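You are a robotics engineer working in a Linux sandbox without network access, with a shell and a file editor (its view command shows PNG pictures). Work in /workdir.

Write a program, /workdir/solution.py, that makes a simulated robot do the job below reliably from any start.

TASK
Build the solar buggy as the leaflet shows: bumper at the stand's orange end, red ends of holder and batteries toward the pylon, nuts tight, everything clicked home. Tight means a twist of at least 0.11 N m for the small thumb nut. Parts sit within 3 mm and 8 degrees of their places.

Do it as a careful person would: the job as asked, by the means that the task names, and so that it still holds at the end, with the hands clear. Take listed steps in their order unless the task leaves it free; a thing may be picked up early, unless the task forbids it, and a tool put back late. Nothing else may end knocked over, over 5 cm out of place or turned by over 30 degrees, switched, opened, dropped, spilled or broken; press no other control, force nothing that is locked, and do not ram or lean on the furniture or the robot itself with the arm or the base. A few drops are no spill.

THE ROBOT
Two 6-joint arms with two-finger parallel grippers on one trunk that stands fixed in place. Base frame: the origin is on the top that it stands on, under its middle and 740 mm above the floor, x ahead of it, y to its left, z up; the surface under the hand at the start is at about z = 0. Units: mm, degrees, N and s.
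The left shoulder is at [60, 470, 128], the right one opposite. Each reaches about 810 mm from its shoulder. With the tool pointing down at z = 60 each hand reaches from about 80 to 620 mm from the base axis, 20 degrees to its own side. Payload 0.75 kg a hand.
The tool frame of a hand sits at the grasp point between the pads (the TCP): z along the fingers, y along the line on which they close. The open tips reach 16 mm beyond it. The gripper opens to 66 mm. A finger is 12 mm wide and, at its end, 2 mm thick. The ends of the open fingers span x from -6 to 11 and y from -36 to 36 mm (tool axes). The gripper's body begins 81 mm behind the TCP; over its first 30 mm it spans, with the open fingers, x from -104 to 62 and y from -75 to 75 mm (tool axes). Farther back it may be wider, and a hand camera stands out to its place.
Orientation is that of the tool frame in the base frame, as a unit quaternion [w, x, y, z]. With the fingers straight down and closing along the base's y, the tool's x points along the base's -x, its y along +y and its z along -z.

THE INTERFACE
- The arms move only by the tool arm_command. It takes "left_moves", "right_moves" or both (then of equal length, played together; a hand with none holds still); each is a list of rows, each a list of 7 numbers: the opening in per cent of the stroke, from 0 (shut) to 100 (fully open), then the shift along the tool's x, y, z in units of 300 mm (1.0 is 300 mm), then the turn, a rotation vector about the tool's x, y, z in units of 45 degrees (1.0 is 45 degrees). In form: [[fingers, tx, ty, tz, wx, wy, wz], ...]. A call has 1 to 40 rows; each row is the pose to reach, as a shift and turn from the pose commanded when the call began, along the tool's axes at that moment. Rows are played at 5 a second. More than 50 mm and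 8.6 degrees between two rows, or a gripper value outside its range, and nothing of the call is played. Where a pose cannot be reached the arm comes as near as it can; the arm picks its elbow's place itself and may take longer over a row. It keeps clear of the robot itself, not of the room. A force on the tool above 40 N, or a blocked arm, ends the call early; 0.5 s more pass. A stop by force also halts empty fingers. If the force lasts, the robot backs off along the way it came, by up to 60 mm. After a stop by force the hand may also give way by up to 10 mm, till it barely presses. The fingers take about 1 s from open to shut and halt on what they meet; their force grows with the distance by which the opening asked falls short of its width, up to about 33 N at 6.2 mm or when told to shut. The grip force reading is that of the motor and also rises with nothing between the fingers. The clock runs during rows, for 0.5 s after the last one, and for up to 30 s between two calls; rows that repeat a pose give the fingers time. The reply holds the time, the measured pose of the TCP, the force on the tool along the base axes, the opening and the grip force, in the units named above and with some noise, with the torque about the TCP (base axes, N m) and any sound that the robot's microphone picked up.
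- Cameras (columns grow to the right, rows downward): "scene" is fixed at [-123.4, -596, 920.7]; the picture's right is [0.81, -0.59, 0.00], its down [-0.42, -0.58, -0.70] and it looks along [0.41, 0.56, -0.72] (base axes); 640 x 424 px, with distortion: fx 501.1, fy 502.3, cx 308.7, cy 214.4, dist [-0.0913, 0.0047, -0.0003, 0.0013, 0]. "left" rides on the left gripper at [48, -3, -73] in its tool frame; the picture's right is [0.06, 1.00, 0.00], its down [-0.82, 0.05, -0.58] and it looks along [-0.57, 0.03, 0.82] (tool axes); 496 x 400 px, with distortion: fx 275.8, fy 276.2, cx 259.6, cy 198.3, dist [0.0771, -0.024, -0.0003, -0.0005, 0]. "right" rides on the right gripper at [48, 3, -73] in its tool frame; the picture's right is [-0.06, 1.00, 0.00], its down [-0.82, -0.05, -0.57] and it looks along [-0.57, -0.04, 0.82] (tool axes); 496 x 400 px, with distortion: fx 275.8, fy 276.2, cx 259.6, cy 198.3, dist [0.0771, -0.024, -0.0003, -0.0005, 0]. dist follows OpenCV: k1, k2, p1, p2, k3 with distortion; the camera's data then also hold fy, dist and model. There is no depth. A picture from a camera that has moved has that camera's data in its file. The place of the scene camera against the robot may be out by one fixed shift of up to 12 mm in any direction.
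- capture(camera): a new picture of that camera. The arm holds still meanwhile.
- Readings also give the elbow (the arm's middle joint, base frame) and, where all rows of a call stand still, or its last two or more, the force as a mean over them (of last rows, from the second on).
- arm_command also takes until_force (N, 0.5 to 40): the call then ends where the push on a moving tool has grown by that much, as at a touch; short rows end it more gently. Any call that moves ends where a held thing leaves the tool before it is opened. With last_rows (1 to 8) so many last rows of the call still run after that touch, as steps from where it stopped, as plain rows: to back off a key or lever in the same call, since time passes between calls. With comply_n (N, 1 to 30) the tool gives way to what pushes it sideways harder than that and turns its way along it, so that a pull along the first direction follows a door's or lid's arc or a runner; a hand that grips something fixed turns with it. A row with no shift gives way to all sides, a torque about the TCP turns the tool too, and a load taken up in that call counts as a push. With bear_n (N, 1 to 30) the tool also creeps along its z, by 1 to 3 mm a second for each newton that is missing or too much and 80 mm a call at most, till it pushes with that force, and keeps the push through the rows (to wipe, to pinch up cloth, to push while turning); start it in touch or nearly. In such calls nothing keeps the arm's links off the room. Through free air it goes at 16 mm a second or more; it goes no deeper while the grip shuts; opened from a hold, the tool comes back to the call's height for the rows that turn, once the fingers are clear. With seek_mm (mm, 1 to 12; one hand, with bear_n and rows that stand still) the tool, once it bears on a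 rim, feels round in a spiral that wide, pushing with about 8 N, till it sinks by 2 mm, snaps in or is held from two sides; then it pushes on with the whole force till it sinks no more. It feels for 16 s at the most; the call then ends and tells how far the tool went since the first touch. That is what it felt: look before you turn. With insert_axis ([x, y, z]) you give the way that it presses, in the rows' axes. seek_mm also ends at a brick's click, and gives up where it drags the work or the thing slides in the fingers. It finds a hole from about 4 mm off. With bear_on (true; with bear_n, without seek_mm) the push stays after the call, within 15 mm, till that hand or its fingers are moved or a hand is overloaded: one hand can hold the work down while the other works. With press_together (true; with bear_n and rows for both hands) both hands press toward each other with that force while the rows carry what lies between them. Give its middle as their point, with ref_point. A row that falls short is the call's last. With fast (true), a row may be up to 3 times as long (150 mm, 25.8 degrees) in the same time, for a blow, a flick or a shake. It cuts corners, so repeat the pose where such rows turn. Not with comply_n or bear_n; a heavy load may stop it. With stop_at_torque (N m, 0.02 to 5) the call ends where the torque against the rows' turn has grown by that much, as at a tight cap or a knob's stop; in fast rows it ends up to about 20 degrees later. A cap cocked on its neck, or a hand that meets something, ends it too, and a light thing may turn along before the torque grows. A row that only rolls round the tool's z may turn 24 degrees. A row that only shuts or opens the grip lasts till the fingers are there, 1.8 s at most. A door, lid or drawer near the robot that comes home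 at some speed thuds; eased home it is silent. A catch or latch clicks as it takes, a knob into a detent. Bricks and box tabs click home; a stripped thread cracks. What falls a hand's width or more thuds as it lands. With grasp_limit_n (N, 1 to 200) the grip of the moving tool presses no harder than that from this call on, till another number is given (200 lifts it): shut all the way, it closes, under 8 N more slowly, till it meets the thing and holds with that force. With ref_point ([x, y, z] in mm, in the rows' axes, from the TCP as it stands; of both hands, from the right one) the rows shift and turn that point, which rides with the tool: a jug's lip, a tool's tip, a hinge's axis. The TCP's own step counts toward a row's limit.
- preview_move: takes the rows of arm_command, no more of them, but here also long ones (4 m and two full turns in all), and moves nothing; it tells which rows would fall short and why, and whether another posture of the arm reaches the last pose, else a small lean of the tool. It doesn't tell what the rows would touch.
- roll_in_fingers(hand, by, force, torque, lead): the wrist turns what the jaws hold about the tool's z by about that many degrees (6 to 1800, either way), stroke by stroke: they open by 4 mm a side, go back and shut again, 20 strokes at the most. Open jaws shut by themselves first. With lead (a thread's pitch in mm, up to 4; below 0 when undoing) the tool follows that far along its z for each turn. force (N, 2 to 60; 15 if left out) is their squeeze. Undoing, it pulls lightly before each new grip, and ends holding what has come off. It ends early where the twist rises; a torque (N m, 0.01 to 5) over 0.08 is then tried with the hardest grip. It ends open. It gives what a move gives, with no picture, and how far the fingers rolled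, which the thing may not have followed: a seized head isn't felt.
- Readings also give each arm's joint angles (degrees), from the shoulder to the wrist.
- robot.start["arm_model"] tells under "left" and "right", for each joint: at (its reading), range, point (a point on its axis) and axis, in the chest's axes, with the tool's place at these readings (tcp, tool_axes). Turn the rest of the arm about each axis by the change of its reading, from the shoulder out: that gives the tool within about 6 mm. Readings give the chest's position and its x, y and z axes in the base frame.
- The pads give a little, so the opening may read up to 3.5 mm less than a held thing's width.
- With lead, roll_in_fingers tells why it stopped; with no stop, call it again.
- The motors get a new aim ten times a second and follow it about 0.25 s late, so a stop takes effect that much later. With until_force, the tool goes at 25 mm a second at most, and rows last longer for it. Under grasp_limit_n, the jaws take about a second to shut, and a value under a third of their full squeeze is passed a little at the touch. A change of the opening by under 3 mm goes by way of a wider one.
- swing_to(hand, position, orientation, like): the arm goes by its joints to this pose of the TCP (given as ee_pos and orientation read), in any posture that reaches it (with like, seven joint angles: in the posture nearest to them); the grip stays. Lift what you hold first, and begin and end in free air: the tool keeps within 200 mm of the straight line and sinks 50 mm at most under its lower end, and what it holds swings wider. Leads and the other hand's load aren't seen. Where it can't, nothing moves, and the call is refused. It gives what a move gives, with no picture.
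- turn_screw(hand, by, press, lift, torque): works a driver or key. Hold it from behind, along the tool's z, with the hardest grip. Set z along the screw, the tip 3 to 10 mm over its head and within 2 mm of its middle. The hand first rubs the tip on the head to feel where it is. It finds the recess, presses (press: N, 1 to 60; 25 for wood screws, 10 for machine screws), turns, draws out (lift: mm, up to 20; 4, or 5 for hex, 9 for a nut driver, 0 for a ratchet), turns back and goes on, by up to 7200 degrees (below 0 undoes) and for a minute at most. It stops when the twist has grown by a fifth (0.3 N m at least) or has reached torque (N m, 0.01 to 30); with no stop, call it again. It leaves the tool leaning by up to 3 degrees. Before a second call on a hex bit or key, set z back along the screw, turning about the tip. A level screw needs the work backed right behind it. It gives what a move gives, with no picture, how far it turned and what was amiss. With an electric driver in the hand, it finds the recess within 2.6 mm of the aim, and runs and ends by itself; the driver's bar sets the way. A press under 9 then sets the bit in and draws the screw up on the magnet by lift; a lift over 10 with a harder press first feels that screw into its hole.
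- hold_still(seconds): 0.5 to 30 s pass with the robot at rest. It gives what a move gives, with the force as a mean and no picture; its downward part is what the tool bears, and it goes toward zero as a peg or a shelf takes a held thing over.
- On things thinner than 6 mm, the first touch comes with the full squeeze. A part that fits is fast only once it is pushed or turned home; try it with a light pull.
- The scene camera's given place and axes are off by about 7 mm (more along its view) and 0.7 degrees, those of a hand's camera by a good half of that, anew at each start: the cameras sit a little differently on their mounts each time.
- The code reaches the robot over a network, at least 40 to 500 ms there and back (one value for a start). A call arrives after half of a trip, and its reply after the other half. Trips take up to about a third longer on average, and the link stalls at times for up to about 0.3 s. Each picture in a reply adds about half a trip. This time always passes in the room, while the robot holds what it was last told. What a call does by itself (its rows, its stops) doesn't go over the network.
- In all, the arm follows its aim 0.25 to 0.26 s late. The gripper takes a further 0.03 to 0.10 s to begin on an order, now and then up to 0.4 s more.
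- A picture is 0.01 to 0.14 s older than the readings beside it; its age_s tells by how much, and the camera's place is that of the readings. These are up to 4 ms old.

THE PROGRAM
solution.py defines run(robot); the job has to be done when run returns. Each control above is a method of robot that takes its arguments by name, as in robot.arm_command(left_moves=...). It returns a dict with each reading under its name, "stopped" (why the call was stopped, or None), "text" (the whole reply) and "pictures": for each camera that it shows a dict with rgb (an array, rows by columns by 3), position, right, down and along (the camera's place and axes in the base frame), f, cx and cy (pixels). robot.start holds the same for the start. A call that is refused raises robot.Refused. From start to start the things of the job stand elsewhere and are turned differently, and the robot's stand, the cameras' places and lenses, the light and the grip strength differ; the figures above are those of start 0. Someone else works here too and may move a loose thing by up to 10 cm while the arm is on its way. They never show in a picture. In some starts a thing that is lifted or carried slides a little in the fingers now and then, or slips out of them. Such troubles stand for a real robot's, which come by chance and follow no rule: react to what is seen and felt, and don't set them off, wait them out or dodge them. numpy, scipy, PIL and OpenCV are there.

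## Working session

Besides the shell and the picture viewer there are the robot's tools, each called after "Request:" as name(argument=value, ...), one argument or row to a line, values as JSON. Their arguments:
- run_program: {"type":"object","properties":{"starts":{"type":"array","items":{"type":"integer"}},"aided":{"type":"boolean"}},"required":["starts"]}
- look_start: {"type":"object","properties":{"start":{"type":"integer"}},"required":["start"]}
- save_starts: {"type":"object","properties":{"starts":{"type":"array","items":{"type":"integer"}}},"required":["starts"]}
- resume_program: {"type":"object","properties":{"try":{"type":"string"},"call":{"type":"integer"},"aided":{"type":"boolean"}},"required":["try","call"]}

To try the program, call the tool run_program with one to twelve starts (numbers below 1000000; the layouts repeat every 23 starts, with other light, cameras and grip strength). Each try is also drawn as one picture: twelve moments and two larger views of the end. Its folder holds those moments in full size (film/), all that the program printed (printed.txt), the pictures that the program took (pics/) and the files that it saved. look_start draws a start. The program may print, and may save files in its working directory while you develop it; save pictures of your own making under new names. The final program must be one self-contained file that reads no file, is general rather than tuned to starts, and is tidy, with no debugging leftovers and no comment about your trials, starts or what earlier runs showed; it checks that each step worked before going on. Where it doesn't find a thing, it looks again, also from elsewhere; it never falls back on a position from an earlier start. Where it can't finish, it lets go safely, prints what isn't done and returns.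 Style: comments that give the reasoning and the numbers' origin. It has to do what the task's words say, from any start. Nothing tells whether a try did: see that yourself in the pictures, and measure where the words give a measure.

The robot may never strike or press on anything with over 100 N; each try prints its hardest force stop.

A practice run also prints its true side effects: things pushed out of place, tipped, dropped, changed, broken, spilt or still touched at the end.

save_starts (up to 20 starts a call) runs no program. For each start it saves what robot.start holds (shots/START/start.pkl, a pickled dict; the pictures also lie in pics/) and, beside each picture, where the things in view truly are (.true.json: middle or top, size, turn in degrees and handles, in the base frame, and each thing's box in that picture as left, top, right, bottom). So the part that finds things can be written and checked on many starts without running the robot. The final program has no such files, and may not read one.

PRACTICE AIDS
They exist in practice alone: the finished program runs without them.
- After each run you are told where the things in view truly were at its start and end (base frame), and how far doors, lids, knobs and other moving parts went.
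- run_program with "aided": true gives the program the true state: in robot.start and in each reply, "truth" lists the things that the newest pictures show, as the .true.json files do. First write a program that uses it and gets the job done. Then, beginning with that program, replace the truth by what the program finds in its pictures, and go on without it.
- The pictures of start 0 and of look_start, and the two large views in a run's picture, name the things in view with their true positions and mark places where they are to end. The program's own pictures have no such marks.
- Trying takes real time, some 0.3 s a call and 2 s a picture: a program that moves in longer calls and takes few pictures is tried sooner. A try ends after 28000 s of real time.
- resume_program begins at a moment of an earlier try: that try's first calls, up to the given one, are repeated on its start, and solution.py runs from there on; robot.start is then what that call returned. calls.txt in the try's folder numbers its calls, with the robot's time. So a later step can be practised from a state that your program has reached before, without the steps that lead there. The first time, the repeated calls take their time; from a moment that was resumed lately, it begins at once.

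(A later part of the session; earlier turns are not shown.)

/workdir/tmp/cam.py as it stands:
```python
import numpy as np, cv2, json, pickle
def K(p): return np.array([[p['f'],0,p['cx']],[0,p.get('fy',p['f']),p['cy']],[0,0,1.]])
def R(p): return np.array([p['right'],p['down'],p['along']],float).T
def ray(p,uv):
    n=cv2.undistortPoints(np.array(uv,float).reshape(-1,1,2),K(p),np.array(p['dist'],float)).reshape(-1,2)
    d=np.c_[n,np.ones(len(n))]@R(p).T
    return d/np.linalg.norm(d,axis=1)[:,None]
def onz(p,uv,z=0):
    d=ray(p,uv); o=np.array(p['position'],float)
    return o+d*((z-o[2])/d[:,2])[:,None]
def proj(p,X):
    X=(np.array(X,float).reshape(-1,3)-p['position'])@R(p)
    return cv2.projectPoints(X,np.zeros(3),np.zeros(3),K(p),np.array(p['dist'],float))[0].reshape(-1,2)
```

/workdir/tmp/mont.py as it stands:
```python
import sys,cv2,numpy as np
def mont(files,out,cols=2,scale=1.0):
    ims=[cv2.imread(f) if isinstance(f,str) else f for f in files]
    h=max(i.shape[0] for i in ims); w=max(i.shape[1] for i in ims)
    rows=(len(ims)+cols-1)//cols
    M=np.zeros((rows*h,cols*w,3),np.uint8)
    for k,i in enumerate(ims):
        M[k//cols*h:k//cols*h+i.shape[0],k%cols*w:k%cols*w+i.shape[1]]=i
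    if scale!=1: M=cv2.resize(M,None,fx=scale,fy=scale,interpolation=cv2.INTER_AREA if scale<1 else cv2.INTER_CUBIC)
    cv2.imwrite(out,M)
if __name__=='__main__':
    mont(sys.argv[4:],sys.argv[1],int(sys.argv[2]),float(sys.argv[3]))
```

```bash
cd /workdir; cat > tmp/show.py <<'E'
import pickle,sys,cv2,numpy as np
from mont import mont
m,log=pickle.load(open(sys.argv[1],'rb'))
names=sys.argv[2].split(',')
W,H,S,cols=[float(x) for x in sys.argv[3:7]];W=int(W);H=int(H)
ims=[]
for k,(h,n,r) in enumerate(log):
    if n in names:
        i=r['pictures'][h]['rgb'][:,:,::-1]
        cy=int(sys.argv[7]) if len(sys.argv)>7 else 150
        y0=max(0,cy-H//2);x0=max(0,260-W//2)
        i=i[y0:y0+H,x0:x0+W]
        i=(255*(i/255.)**0.7).astype(np.uint8)
        i=cv2.resize(i,None,fx=S,fy=S,interpolation=cv2.INTER_CUBIC)
        cv2.putText(i,f'{k} {n}',(5,15),0,0.5,(255,0,255),1)
        ims.append(i)
mont(ims,'m.png',int(cols),1)
E
cd tmp; python3 show.py ../runs/005_start0/log.pkl chassis 440 300 1.0 4
```

```text
(no output)
```

View /workdir/tmp/m.png

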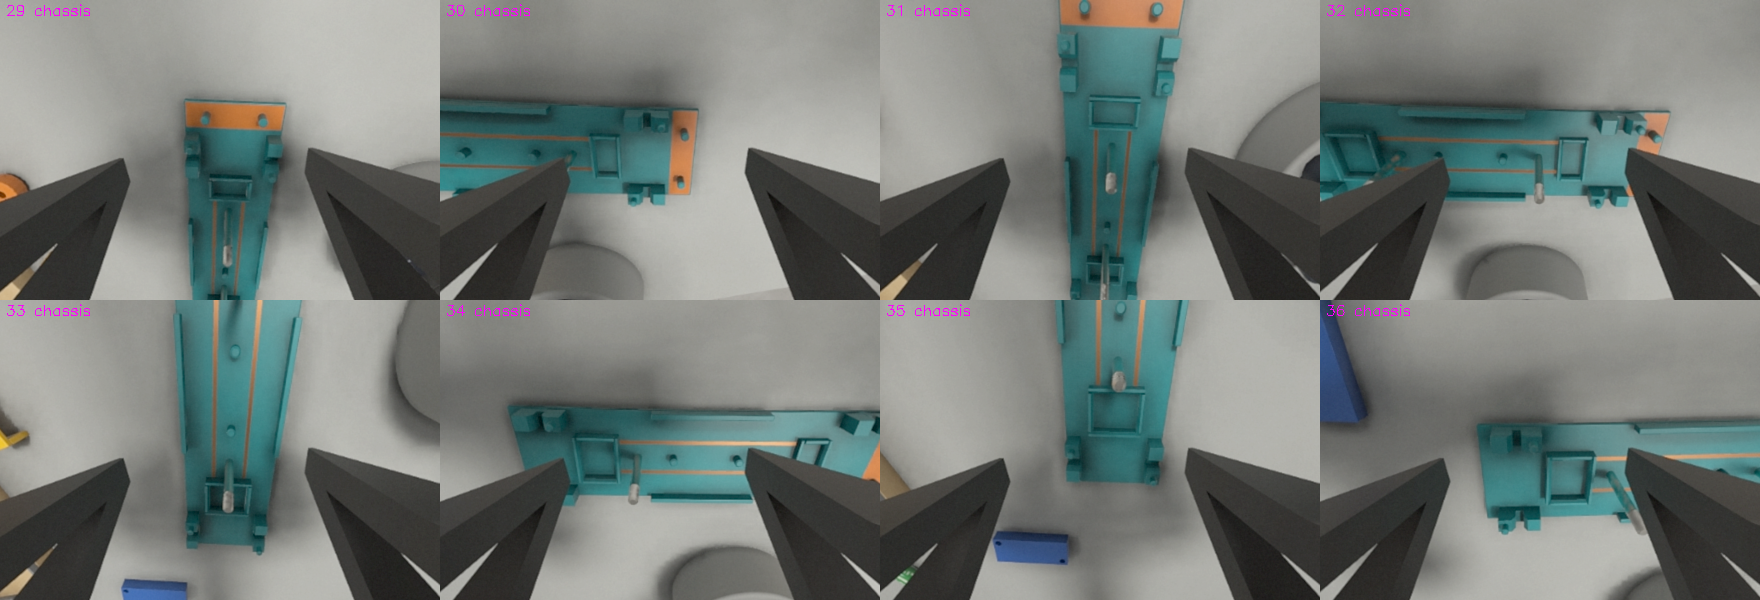

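```bash
cd /workdir/tmp; python3 show.py ../runs/005_start0/log.pkl motor,pylon,prop,spacer,nut,clip,switch 170 170 2.0 5 170; cp m.png m1.png;  python3 show.py ../runs/005_start0/log.pkl keeper,axle,bumper,battery,holder,panel 220 180 1.6 5 150
```

```text
(no output)
```

View /workdir/tmp/m1.png

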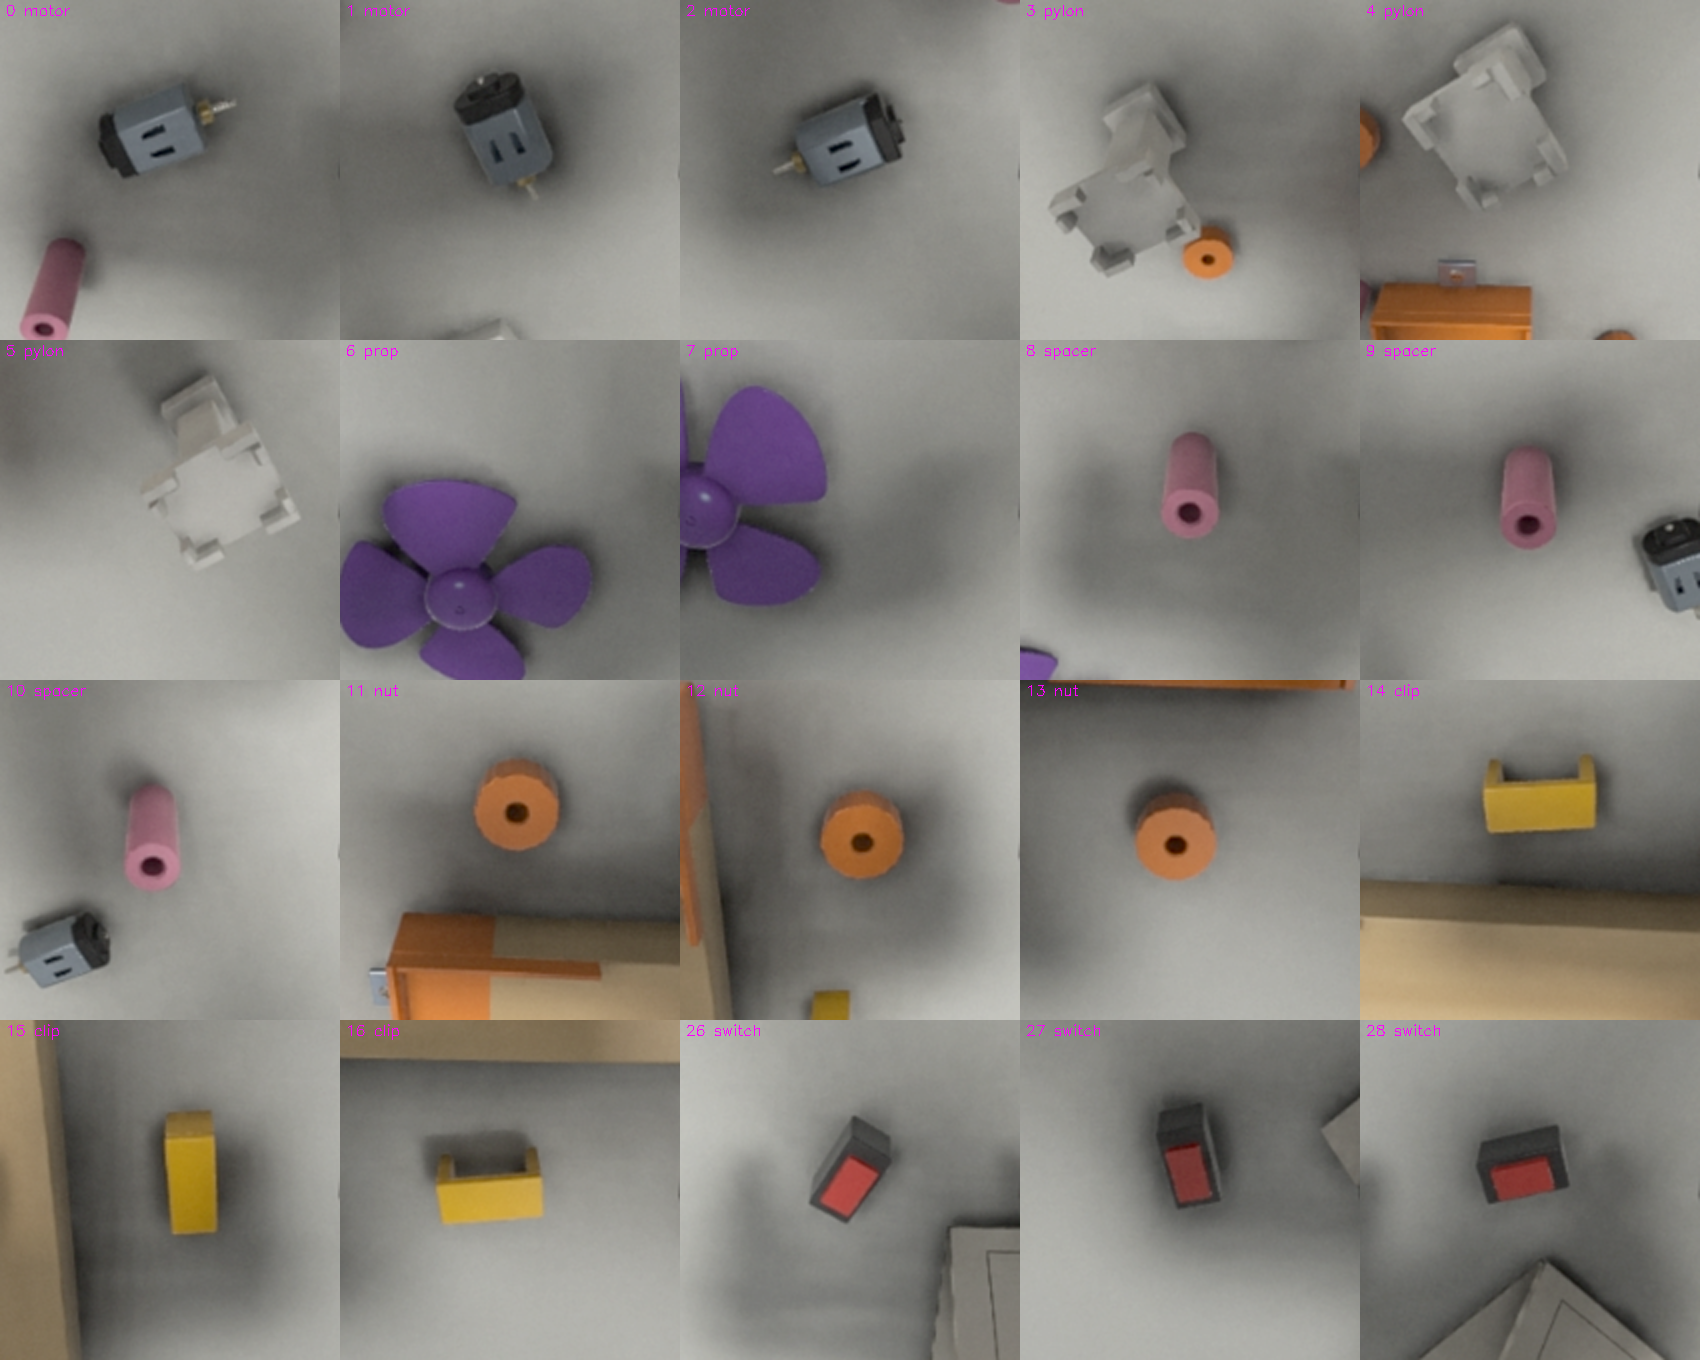

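View /workdir/tmp/m.png

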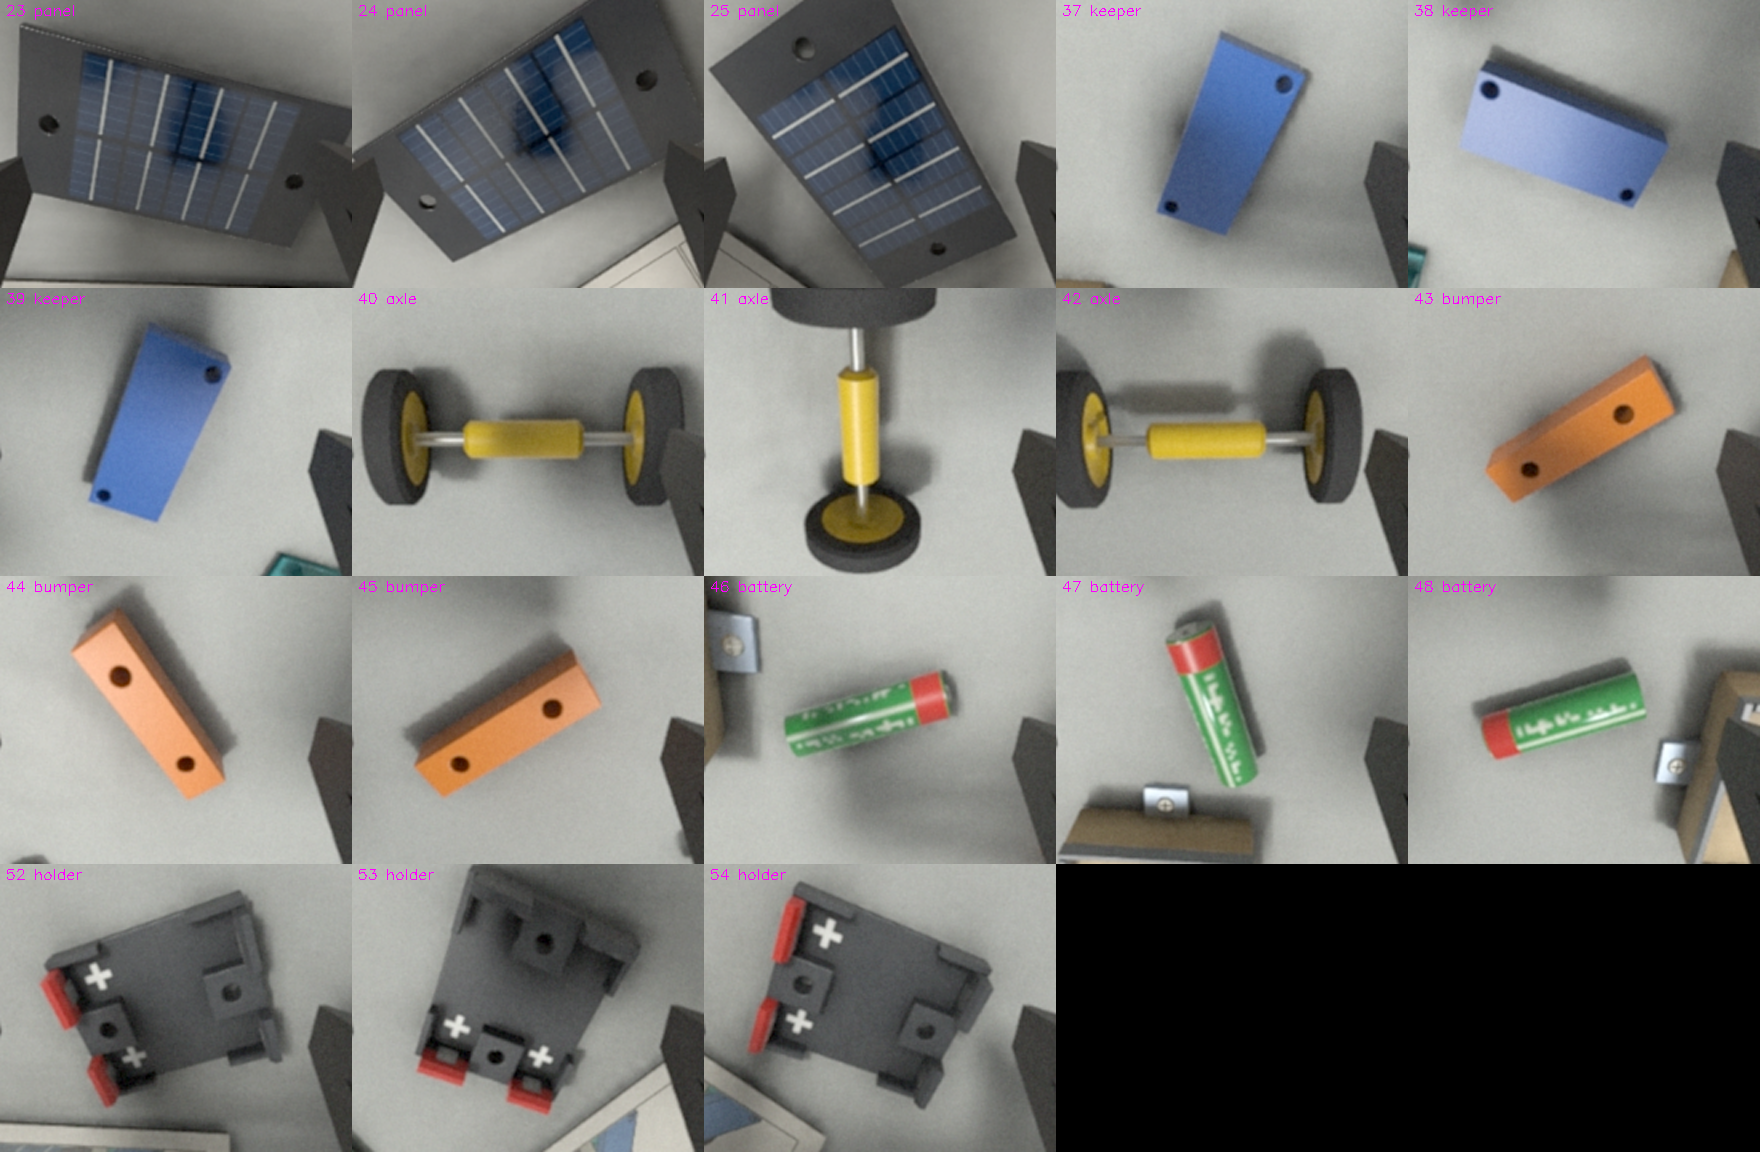

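```bash
cd /workdir/tmp; python3 show.py ../runs/005_start0/log.pkl stand1,stand2,stand3 400 280 1.1 3 140
```

```text
(no output)
```

View /workdir/tmp/m.png

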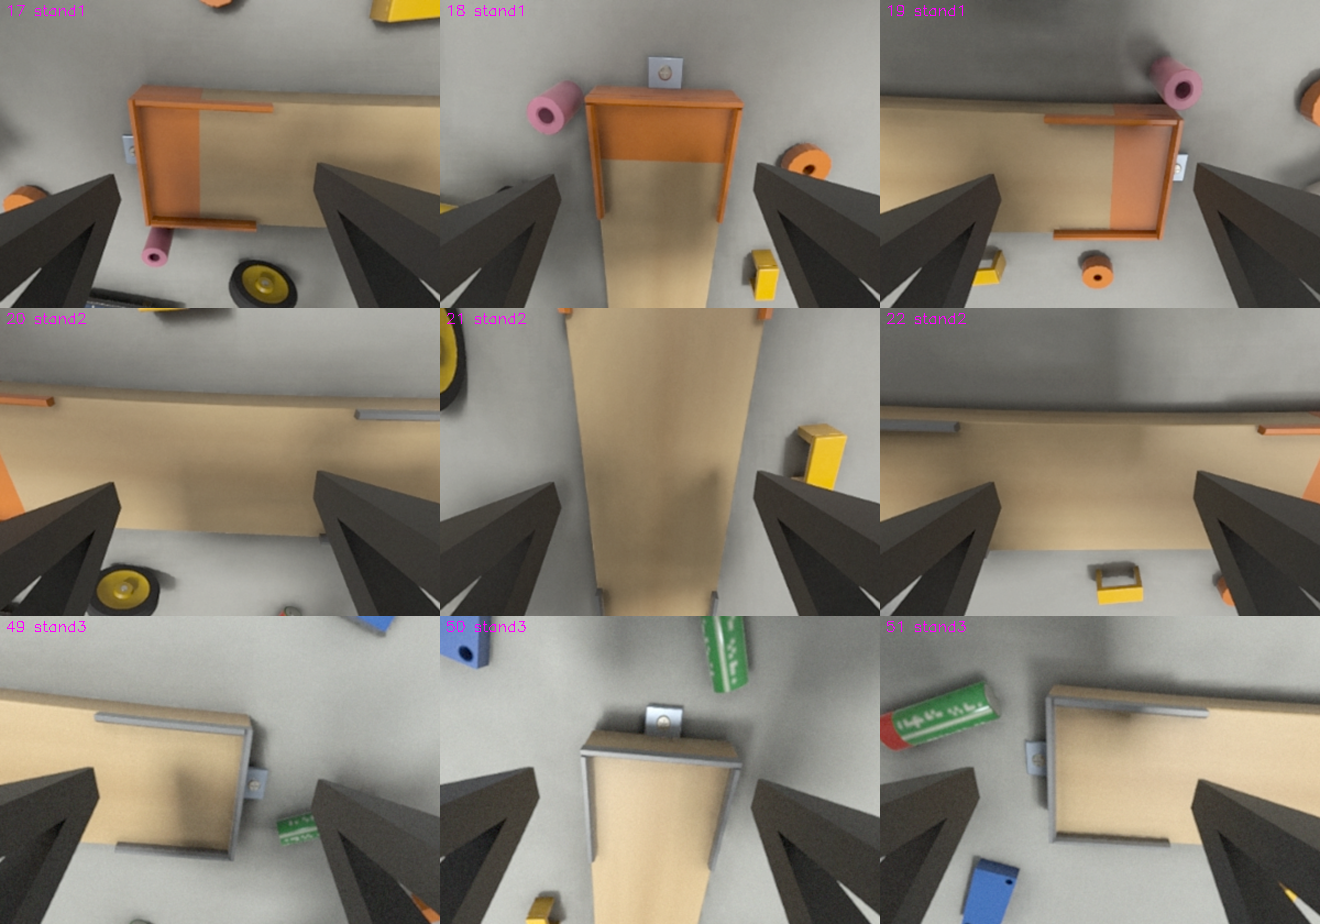

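```bash
cd /workdir; cat > solution.py <<'E'
import numpy as np, pickle, time, os
from scipy.spatial.transform import Rotation as Rot
def pose(r,h):
    q=r[h+'_orientation']; return np.array(r[h+'_ee_pos'],float), Rot.from_quat([q[1],q[2],q[3],q[0]]).as_matrix()
DOWN=np.diag([-1.,1,-1])
def Rz(a): return Rot.from_euler('z',a,degrees=True).as_matrix()
def Ry(a): return Rot.from_euler('y',a,degrees=True).as_matrix()
def Rx(a): return Rot.from_euler('x',a,degrees=True).as_matrix()
def run(robot):
    t0=time.time()
    cmd={h:pose(robot.start,h) for h in ('left','right')}
    log=[]
    def go(h,p,Rm,g=100,hold=1):
        p0,R0=cmd[h]
        d=R0.T@(np.array(p)-p0); w=Rot.from_matrix(R0.T@Rm).as_rotvec(degrees=True)
        n=int(max(1,np.ceil(np.linalg.norm(d)/40),np.ceil(np.linalg.norm(w)/8)))
        rows=[[g,*(d*k/n/300),*(w*k/n/45)] for k in range(1,n+1)]
        r=robot.arm_command(**{h+'_moves':rows+[rows[-1]]*hold})
        cmd[h]=(np.array(p,float),Rm)
        pm,Rr=pose(r,h)
        if r['stopped'] or np.linalg.norm(pm-p)>22: print(h,np.round(p,1),np.round(pm-p,1),r['stopped'])
        return r
    def cap(h,n): log.append((h,n,robot.capture(camera=h)))
    go('left',[300,300,250],DOWN)
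    go('right',[250,-330,160],Rz(-90)@DOWN)
    for g in (100,75,50,25,0):
        r=go('right',[250,-330,160],Rz(-90)@DOWN,g,5); cap('right','gap'); print(g,r['right_finger_gap'])
    # the left camera looks level along -y at the right fingers
    go('left',[250,200,200],Rz(-90)@Ry(-55)@DOWN)
    go('left',[250,60,200],Rz(-90)@Ry(-55)@DOWN)
    for yw in (0,90,180):
        go('right',[250,-200,190],Rz(yw/2)@DOWN,50)
        go('right',[250,-200,190],Rz(yw)@DOWN,50)
        go('right',[250,-60 if yw==0 else -70,170],Rz(yw)@DOWN,50,3); cap('left','side')
    go('right',[250,-200,190],Rz(90)@DOWN,50)
    go('right',[300,-300,250],DOWN)
    go('left',[250,200,250],Rz(-45)@DOWN)
    for h,s in (('left',1),('right',-1)):
        for x,y,z,yw,t in ((180,250,250,0,10),(300,250,250,0,10),(420,250,250,0,10),(500,300,230,0,10),(380,120,200,0,10),(260,60,200,0,0),(150,60,200,0,0),(200,150,200,-60,0),(330,200,200,-90,-10),(420,200,200,-120,0),(400,150,180,-170,0),(330,120,150,-90,-25),(330,250,150,-90,-45),(300,100,180,30,20),(250,200,200,80,0)):
            go(h,[x,s*y,z],Rz(s*yw)@Ry(t)@DOWN); cap(h,'over')
        go(h,[300,s*300,250],DOWN)
    pickle.dump((robot.start['arm_model'],log),open('log.pkl','wb'))
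    print(time.time()-t0)
E
```

```text
(no output)
```

Request:
run_program(
  starts=[0,6],
)

```text
start 0: the program ran to its end; ended at 155 s after 91 calls; force stops 0; side effects: none; picture: runs/006_start0/film.png
truly, at the start (base frame, mm): buggy chassis middle [131.0, -4.0, 28.0], turned -107.0 degrees; wheel axle middle [457.0, -68.0, 22.0], turned 79.0 degrees; wheel axle middle [236.0, 334.0, 22.0], turned 5.0 degrees; panel spacer middle [381.0, -124.0, 18.0], turned -143.0 degrees; panel spacer middle [363.0, -348.0, 18.0], turned 139.0 degrees; roof panel middle [475.0, -174.0, 14.0], turned -101.0 degrees; buggy motor middle [310.0, -315.0, 8.0], turned -155.0 degrees; axle keeper middle [239.0, 150.0, 5.0], turned -107.0 degrees; axle keeper middle [463.0, 408.0, 5.0], turned -172.0 degrees; bumper middle [392.0, 253.0, 7.0], turned -142.0 degrees; twin cell holder middle [485.0, 143.0, 9.0], turned 113.0 degrees; solar battery middle [470.0, 45.0, 7.0], turned -18.0 degrees; solar battery middle [351.0, 157.0, 7.0], turned -68.0 degrees; switch block middle [529.0, -280.0, 9.0], turned -120.0 degrees; small thumb nut middle [261.0, -95.0, 7.0], turned -117.0 degrees; small thumb nut middle [371.0, -201.0, 7.0], turned -34.0 degrees
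truly, at the end (base frame, mm): buggy chassis middle [131.0, -4.0, 28.0], turned -107.0 degrees; wheel axle middle [457.0, -68.0, 22.0], turned 79.0 degrees; wheel axle middle [236.0, 334.0, 22.0], turned 5.0 degrees; panel spacer middle [381.0, -124.0, 18.0], turned -143.0 degrees; panel spacer middle [363.0, -348.0, 18.0], turned 139.0 degrees; roof panel middle [475.0, -174.0, 14.0], turned -101.0 degrees; buggy motor middle [310.0, -315.0, 8.0], turned -155.0 degrees; axle keeper middle [239.0, 150.0, 5.0], turned -107.0 degrees; axle keeper middle [463.0, 408.0, 5.0], turned -172.0 degrees; bumper middle [392.0, 253.0, 7.0], turned -142.0 degrees; twin cell holder middle [485.0, 143.0, 9.0], turned 113.0 degrees; solar battery middle [470.0, 45.0, 7.0], turned -18.0 degrees; solar battery middle [351.0, 157.0, 7.0], turned -68.0 degrees; switch block middle [529.0, -280.0, 9.0], turned -120.0 degrees; small thumb nut middle [261.0, -95.0, 7.0], turned -117.0 degrees; small thumb nut middle [371.0, -201.0, 7.0], turned -34.0 degrees
100 66.0
75 50.0
50 33.0
25 17.0
0 0.0
67.82696390151978

start 6: the program ran to its end; ended at 120 s after 91 calls; force stops 0; side effects: none; picture: runs/006_start6/film.png
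truly, at the start (base frame, mm): buggy chassis middle [427.0, -81.0, 28.0], turned -92.0 degrees; wheel axle middle [104.0, -146.0, 22.0], turned -61.0 degrees; wheel axle middle [151.0, -10.0, 22.0], turned -85.0 degrees; panel spacer middle [224.0, -144.0, 18.0], turned 165.0 degrees; panel spacer middle [501.0, -400.0, 18.0], turned 87.0 degrees; roof panel middle [435.0, -288.0, 14.0], turned -90.0 degrees; buggy motor middle [272.0, -340.0, 8.0], turned 153.0 degrees; axle keeper middle [433.0, 307.0, 5.0], turned -143.0 degrees; axle keeper middle [346.0, 87.0, 5.0], turned -151.0 degrees; bumper middle [221.0, 128.0, 7.0], turned 22.0 degrees; twin cell holder middle [431.0, 95.0, 9.0], turned -118.0 degrees; solar battery middle [359.0, -53.0, 7.0], turned -116.0 degrees; solar battery middle [273.0, 89.0, 7.0], turned -119.0 degrees; switch block middle [149.0, -282.0, 9.0], turned -111.0 degrees; small thumb nut middle [194.0, -267.0, 7.0], turned -128.0 degrees; small thumb nut middle [196.0, -319.0, 7.0], turned 165.0 degrees
truly, at the end (base frame, mm): buggy chassis middle [427.0, -81.0, 28.0], turned -92.0 degrees; wheel axle middle [104.0, -146.0, 22.0], turned -61.0 degrees; wheel axle middle [151.0, -10.0, 22.0], turned -85.0 degrees; panel spacer middle [224.0, -144.0, 18.0], turned 165.0 degrees; panel spacer middle [501.0, -400.0, 18.0], turned 87.0 degrees; roof panel middle [435.0, -288.0, 14.0], turned -90.0 degrees; buggy motor middle [272.0, -340.0, 8.0], turned 153.0 degrees; axle keeper middle [346.0, 87.0, 5.0], turned -151.0 degrees; bumper middle [221.0, 128.0, 7.0], turned 22.0 degrees; twin cell holder middle [431.0, 95.0, 9.0], turned -118.0 degrees; solar battery middle [359.0, -53.0, 7.0], turned -116.0 degrees; solar battery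 middle [273.0, 89.0, 7.0], turned -119.0 degrees; switch block middle [149.0, -282.0, 9.0], turned -111.0 degrees; small thumb nut middle [194.0, -267.0, 7.0], turned -128.0 degrees; small thumb nut middle [196.0, -319.0, 7.0], turned 165.0 degrees; motor pylon middle [361.0, -312.0, 34.0], turned -79.0 degrees
100 65.9
75 50.0
50 33.1
25 16.9
0 0.0
57.64664053916931
```

```bash
cd /workdir; ls -lt --time-style=full-iso runs | head -4; ls -l --time-style=full-iso runs/00[67]*/pics/000_left.png runs/00[67]*/log.pkl
```

```text
total 24
drwxr-xr-x 4 agent agent 4096 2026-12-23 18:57:15.834149614 +0000 006_start0
drwxr-xr-x 4 agent agent 4096 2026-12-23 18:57:04.910149215 +0000 006_start6
drwxr-xr-x 4 agent agent 4096 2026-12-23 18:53:06.110140487 +0000 005_start0
-rw-r--r-- 1 agent agent 22639994 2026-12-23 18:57:10.622149424 +0000 runs/006_start0/log.pkl
-rw-r--r-- 1 agent agent   295831 1970-01-01 00:00:00.000000000 +0000 runs/006_start0/pics/000_left.png
-rw-r--r-- 1 agent agent 22639994 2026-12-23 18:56:59.934149033 +0000 runs/006_start6/log.pkl
-rw-r--r-- 1 agent agent   246095 1970-01-01 00:00:00.000000000 +0000 runs/006_start6/pics/000_left.png
```

```bash
cd /workdir/tmp; df -h /workdir | tail -1; python3 - <<'E'
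import pickle,cv2,numpy as np
from mont import mont
m,log=pickle.load(open('../runs/006_start0/log.pkl','rb'))
ims=[]
for k in (0,2,4,5,6,7):
    h,n,r=log[k]; i=r['pictures'][h]['rgb'][:,:,::-1]
    i=(255*(i/255.)**0.6).astype(np.uint8); ims.append(i)
    if k>4: print(r['right_ee_pos'],r['pictures'][h]['position'],r['pictures'][h]['along'])
mont(ims,'m.png',3,1.15)
E
```

```text
/dev/vda        252G  1.6G   80G   2% /Traceback (most recent call last):
  File "<stdin>", line 8, in <module>
KeyError: 'right_ee_pos'
```

View /workdir/tmp/m.png

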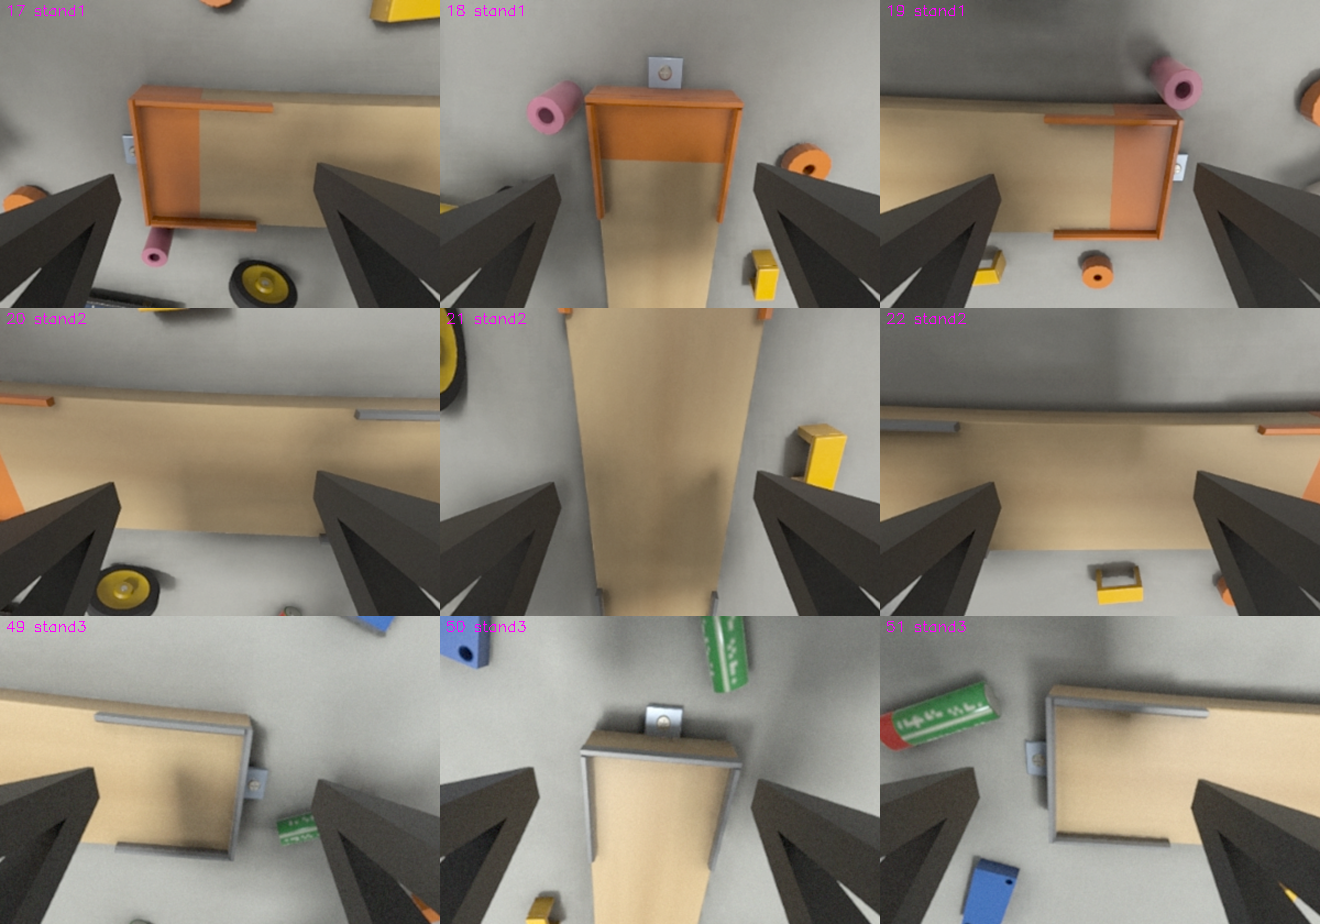

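```bash
cd /workdir/tmp; python3 - <<'E'
import pickle,cv2,numpy as np
from mont import mont
m,log=pickle.load(open('../runs/006_start0/log.pkl','rb'))
print(log[0][2].keys())
ims=[]
for k in (0,2,4,5,6,7):
    h,n,r=log[k]; i=r['pictures'][h]['rgb'][:,:,::-1]
    i=(255*(i/255.)**0.6).astype(np.uint8); ims.append(i)
    if k>4: print(r['pictures'][h]['position'],r['pictures'][h]['along'])
mont(ims,'m.png',3,1.15)
E
```

```text
dict_keys(['stopped', 'text', 'taken', 'pictures'])
[245.6 149.9 206.4] [ 0.0334 -0.9994  0.0088]
[245.9 149.5 206.6] [ 0.0334 -0.9994  0.0099]
[246.1 149.1 206.5] [ 0.0334 -0.9994  0.0096]
```

View /workdir/tmp/m.png

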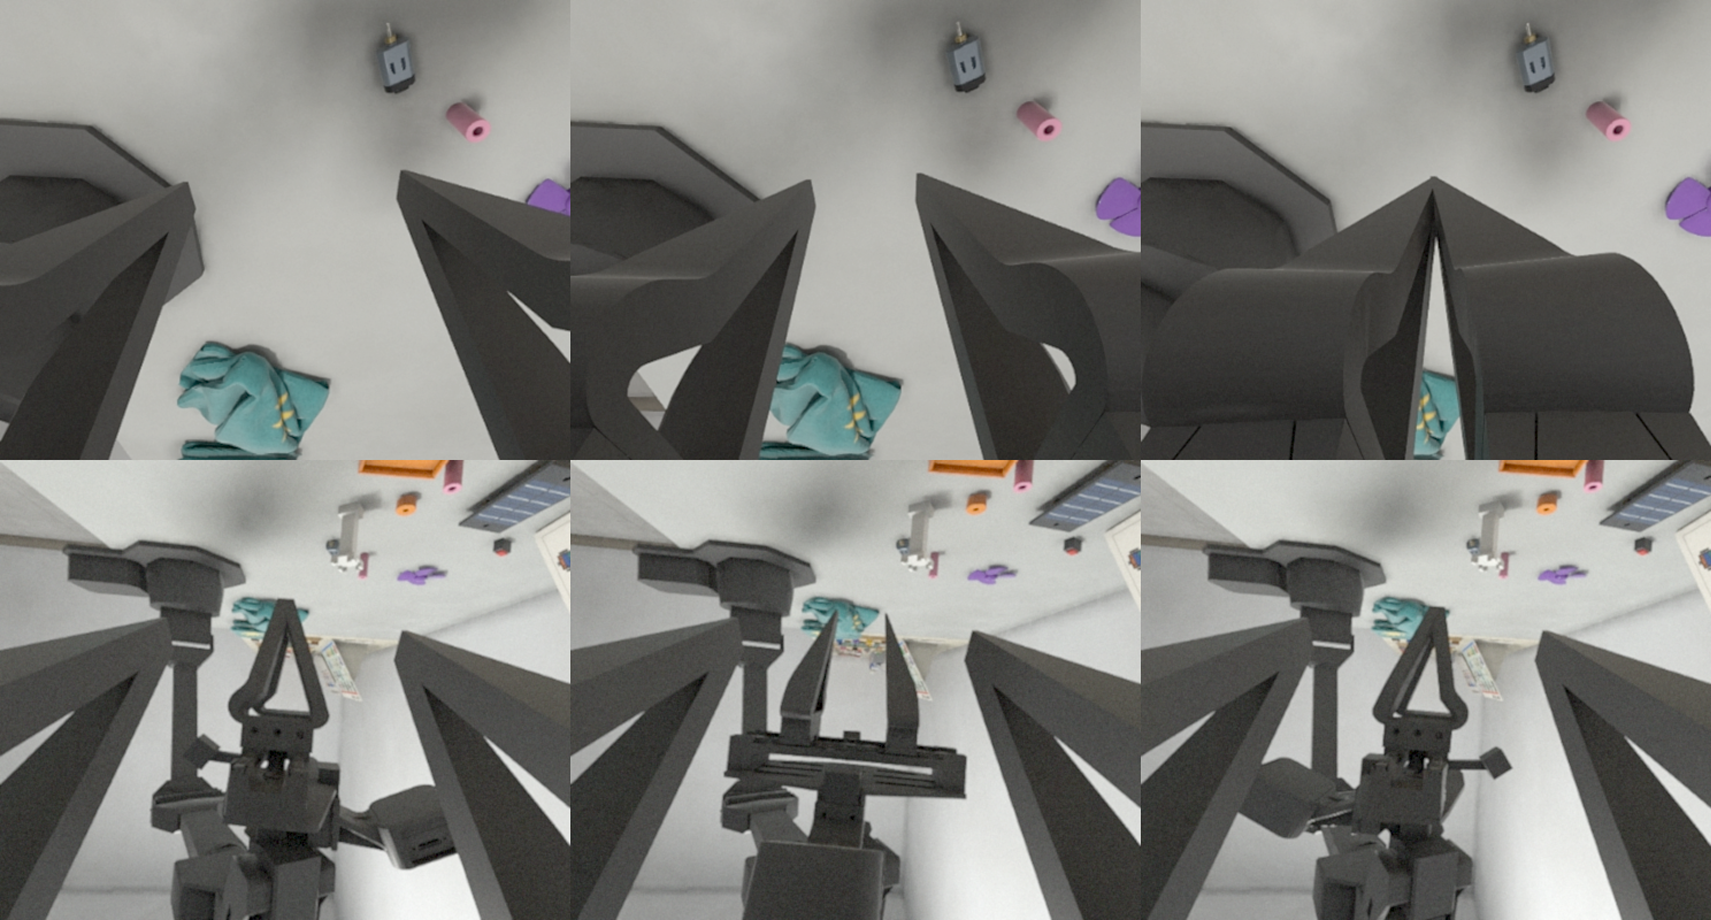

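```bash
mkdir -p /workdir/src; cd /workdir/src; cat > a_geometry.py <<'E'
import itertools
import math

import cv2
import numpy as np
from scipy.spatial.transform import Rotation

# ------------------------------------------------------------------ geometry
# A pose is a 4 x 4 matrix in mm. A twist is (shift in mm, rotation vector in
# radians), both along the axes of the pose that it changes.

DEG = math.pi / 180


def unit(v):
    v = np.asarray(v, float)
    return v / np.maximum(np.linalg.norm(v, axis=-1, keepdims=True), 1e-12)


def turn(rotvec):
    return cv2.Rodrigues(np.asarray(rotvec, float))[0]


def rotvec(matrix):
    return Rotation.from_matrix(matrix[:3, :3]).as_rotvec()


def pose(position=(0, 0, 0), axes=None):
    out = np.eye(4)
    out[:3, 3] = position
    if axes is not None:
        out[:3, :3] = axes
    return out


def shift(x=0.0, y=0.0, z=0.0):
    return pose((x, y, z))


def spin(axis, degrees):
    return pose(axes=turn(np.eye(3)["xyz".index(axis)] * degrees * DEG))


def inverse(t):
    return pose(-t[:3, :3].T @ t[:3, 3], t[:3, :3].T)


def apply(t, points):
    return np.asarray(points, float) @ t[:3, :3].T + t[:3, 3]


def twisted(t, twist):
    return t @ pose(twist[:3], turn(twist[3:]))


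def twist_between(a, b):
    d = inverse(a) @ b
    return np.r_[d[:3, 3], rotvec(d)]


def carry_twist(t):
    """Maps a twist of a frame to the twist of a second one fixed in it at t."""
    r, (x, y, z) = t[:3, :3].T, t[:3, 3]
    out = np.zeros((6, 6))
    out[:3, :3] = out[3:, 3:] = r
    out[:3, 3:] = -r @ np.array([[0, -z, y], [z, 0, -x], [-y, x, 0]])
    return out


def spread(mm, degrees):
    """Covariance of a twist from its standard deviations."""
    return np.diag(np.r_[np.ones(3) * mm, np.ones(3) * degrees * DEG] ** 2)


def heading(t):
    return math.degrees(math.atan2(t[1, 0], t[0, 0]))


def on_table(x, y, yaw, z=0.0):
    return shift(x, y, z) @ spin("z", yaw)


def angle_between(a, b):
    return math.degrees(math.acos(np.clip(unit(a) @ unit(b), -1, 1)))
E
cat > b_solids.py <<'E'


# -------------------------------------------------------------------- solids
# Every thing is a union of boxes and cylinders. A piece is (round?, pose of
# its middle, half sizes, paint); a cylinder's axis is its own z.

# Paints as (red, green, blue), white balanced, with the table at 170.
PAINTS = {
    "table": (170, 170, 170), "teal": (52, 125, 125), "orange": (205, 115, 55),
    "blue": (70, 110, 190), "yellow": (205, 170, 45), "pink": (195, 115, 145),
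    "purple": (105, 60, 145), "green": (60, 145, 80), "red": (190, 60, 60),
    "black": (62, 62, 66), "hole": (25, 25, 25), "white": (195, 195, 195),
    "steel": (150, 150, 152), "slate": (105, 115, 130), "wood": (200, 175, 130),
    "cell": (75, 90, 120), "grey": (125, 125, 130), "brass": (150, 125, 75),
}
PAINT_INDEX = {name: k for k, name in enumerate(PAINTS)}
# Brightness and two colour differences: linear, so that blur leaves edges in place.
TO_FEATURES = np.array([[1 / 3, 1 / 3, 1 / 3], [0.7, -0.7, 0], [0.4, 0.4, -0.8]], np.float32)
PAINT_FEATURES = np.array(list(PAINTS.values()), np.float32) @ TO_FEATURES.T


def box(x, y, z, paint, frame=np.eye(4)):
    """Each of x, y, z is a range, or a number for a range symmetric about 0."""
    ends = np.array([(-v, v) if np.isscalar(v) else sorted(v) for v in (x, y, z)], float)
    return [(False, frame @ pose(ends.mean(1)), (ends[:, 1] - ends[:, 0]) / 2, paint)]


def rod(axis, through, span, radius, paint):
    """A cylinder along x, y or z; through gives its place on the other two axes."""
    low, high = (-span, span) if np.isscalar(span) else sorted(span)
    middle = np.insert(np.array(through, float), "xyz".index(axis), (low + high) / 2)
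    lay = {"x": spin("y", 90), "y": spin("x", -90), "z": np.eye(4)}[axis]
    return [(True, pose(middle) @ lay, np.array([radius, radius, (high - low) / 2]), paint)]


def bore(x, y, z, radius):
    """A hole shows as a dark disc on the face that it opens in."""
    return rod("z", (x, y), (z - 0.02, z + 0.02), radius, "hole")


def moved(pieces, t):
    return [(is_round, t @ frame, half, paint) for is_round, frame, half, paint in pieces]


def mirrored(pieces, axes):
    """The pieces together with their mirror images across the named axes."""
    for axis in axes:
        flip = np.diag([-1.0 if name == axis else 1.0 for name in "xyzw"])
        pieces = pieces + [(r, flip @ frame @ np.diag([-1.0, 1, 1, 1]), half, paint)
                           for r, frame, half, paint in pieces]
    return pieces


class Solid:
    def __init__(self, pieces):
        self.round = np.array([p[0] for p in pieces])
        self.frames = np.array([p[1] for p in pieces])
        self.halves = np.array([p[2] for p in pieces])
        self.paints = np.array([PAINT_INDEX[p[3]] for p in pieces])
        signs = np.array(list(itertools.product((-1, 1), repeat=3)))
        self.corners = np.concatenate([apply(f, signs * h) for f, h in zip(self.frames, self.halves)])
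        self.low, self.high = self.corners.min(0), self.corners.max(0)
        self.middle = (self.low + self.high) / 2
        self.radius = np.linalg.norm(self.high - self.low) / 2
        self._fixed_edges = {}

    @staticmethod
    def _line(a, b, step):
        count = max(1, round(np.linalg.norm(b - a) / (3 * step)))
        along = (np.arange(3 * count) + 0.5) / (3 * count)
        return a + along[:, None] * (b - a), np.tile(unit(b - a), (3 * count, 1))

    def edges(self, eye, step):
        """Points about a step apart on all edges, in runs of three, and their tangents."""
        if step not in self._fixed_edges:
            found = []
            for is_round, frame, half in zip(self.round, self.frames, self.halves):
                if is_round:
                    count = 3 * max(6, round(2 * math.pi * half[0] / (3 * step)))
                    a = np.arange(count) * 2 * math.pi / count
                    tangent = np.c_[-np.sin(a), np.cos(a), 0 * a] @ frame[:3, :3].T
                    for z in (-half[2], half[2])[bool(half[2] < 0.1):]:
                        rim = np.c_[half[0] * np.cos(a), half[0] * np.sin(a), 0 * a + z]
                        found.append((apply(frame, rim), tangent))
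                    continue
                for k, u, v in itertools.product(range(3), (-1, 1), (-1, 1)):
                    thin = half[(k + 1) % 3] < 0.1 and u < 0 or half[(k + 2) % 3] < 0.1 and v < 0
                    if half[k] > 0.7 * step and not thin:
                        ends = [np.roll([s, u, v], k) * half for s in (-1, 1)]
                        found.append(self._line(*apply(frame, ends), step))
            self._fixed_edges[step] = [tuple(np.concatenate(v) for v in zip(*found))] if found else []
        found = list(self._fixed_edges[step])
        for frame, half in zip(self.frames[self.round], self.halves[self.round]):
            x, y, _ = apply(inverse(frame), eye)
            if half[2] > 0.7 * step and math.hypot(x, y) > half[0]:
                for side in (-1, 1):
                    a = math.atan2(y, x) + side * math.acos(half[0] / math.hypot(x, y))
                    ends = [(half[0] * math.cos(a), half[0] * math.sin(a), s * half[2]) for s in (-1, 1)]
                    found.append(self._line(*apply(frame, ends), step))
        return [np.concatenate(v) for v in zip(*found)]

    def cast(self, eye, rays):
        """First hit of unit rays from the eye: distance (inf for none), paint and normal."""
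        depth = np.full(len(rays), np.inf)
        paint, normal = np.zeros(len(rays), int), np.zeros((len(rays), 3))
        to_middle = self.frames[:, :3, 3] - eye
        reach = (to_middle ** 2).sum(1) - (self.halves ** 2).sum(1)
        along = rays @ to_middle.T
        ray, piece = np.nonzero(along * np.abs(along) >= reach - 1e6 * (reach < 0))
        if not len(ray):
            return depth, paint, normal
        axes, half, is_round = self.frames[piece, :3, :3], self.halves[piece], self.round[piece]
        o = -np.einsum("mij,mi->mj", self.frames[:, :3, :3], to_middle)[piece]
        d = np.einsum("nij,ni->nj", axes, rays[ray])
        d[np.abs(d) < 1e-9] = 1e-9
        near, far = (-o - half * np.sign(d)) / d, (-o + half * np.sign(d)) / d
        a, b = (d[:, :2] ** 2).sum(1), (o[:, :2] * d[:, :2]).sum(1)
        square = b * b - a * ((o[:, :2] ** 2).sum(1) - half[:, 0] ** 2)
        root = np.sqrt(np.maximum(square, 0))
        near[is_round, :2] = ((-b - root) / a)[is_round, None]
        far[is_round, :2] = ((-b + root) / a)[is_round, None]
        enter = near.max(1)
        hits = np.flatnonzero((enter < far.min(1)) & (enter > 0))
        hits = hits[np.argsort(-enter[hits])]
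        first = np.full(len(rays), -1)
        first[ray[hits]] = hits
        seen = first >= 0
        k = first[seen]
        face = near[k].argmax(1)
        local = -np.eye(3)[face] * np.sign(d[k])
        wall = is_round[k] & (face < 2)
        local[wall] = unit((o[k] + d[k] * enter[k, None])[wall] * [1, 1, 0])
        depth[seen], paint[seen] = enter[k], self.paints[piece[k]]
        normal[seen] = np.einsum("nij,nj->ni", axes[k], local)
        return depth, paint, normal

    def distance(self, points):
        """How far each point lies outside (negative: inside)."""
        local = np.einsum("mij,nmi->nmj", self.frames[:, :3, :3], points[:, None] - self.frames[:, :3, 3])
        over = np.abs(local) - self.halves
        over[:, self.round, 0] = np.hypot(*local[:, self.round, :2].transpose(2, 0, 1)) - self.halves[self.round, 0]
        over[:, self.round, 1] = -1e3
        return (np.linalg.norm(np.maximum(over, 0), axis=2) + np.minimum(over.max(2), 0)).min(1)
E
cd ../tmp; python3 - <<'E'
# rectify two chassis views from hand-picked corners, to read off the layout
import pickle,cv2,numpy as np
from cam import *
m,log=pickle.load(open('../runs/005_start0/log.pkl','rb'))
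from mont import mont
ims=[]
for k in (31,33,34,36):
    h,n,r=log[k];p=r['pictures'][h]
    i=p['rgb'][:,:,::-1]; i=(255*(i/255.)**0.7).astype(np.uint8)
    x0,y0,w,hh={31:(190,0,170,200),33:(190,110,170,150),34:(100,85,220,140),36:(185,105,220,140)}[k]
    ims.append(cv2.resize(i[y0:y0+hh,x0:x0+w],None,fx=3.5,fy=3.5,interpolation=cv2.INTER_CUBIC))
mont([ims[0],ims[1]],'m1.png',2);mont([ims[2],ims[3]],'m2.png',2);mont(['m1.png','m2.png'],'m.png',1)
E
```

```text
(no output)
```

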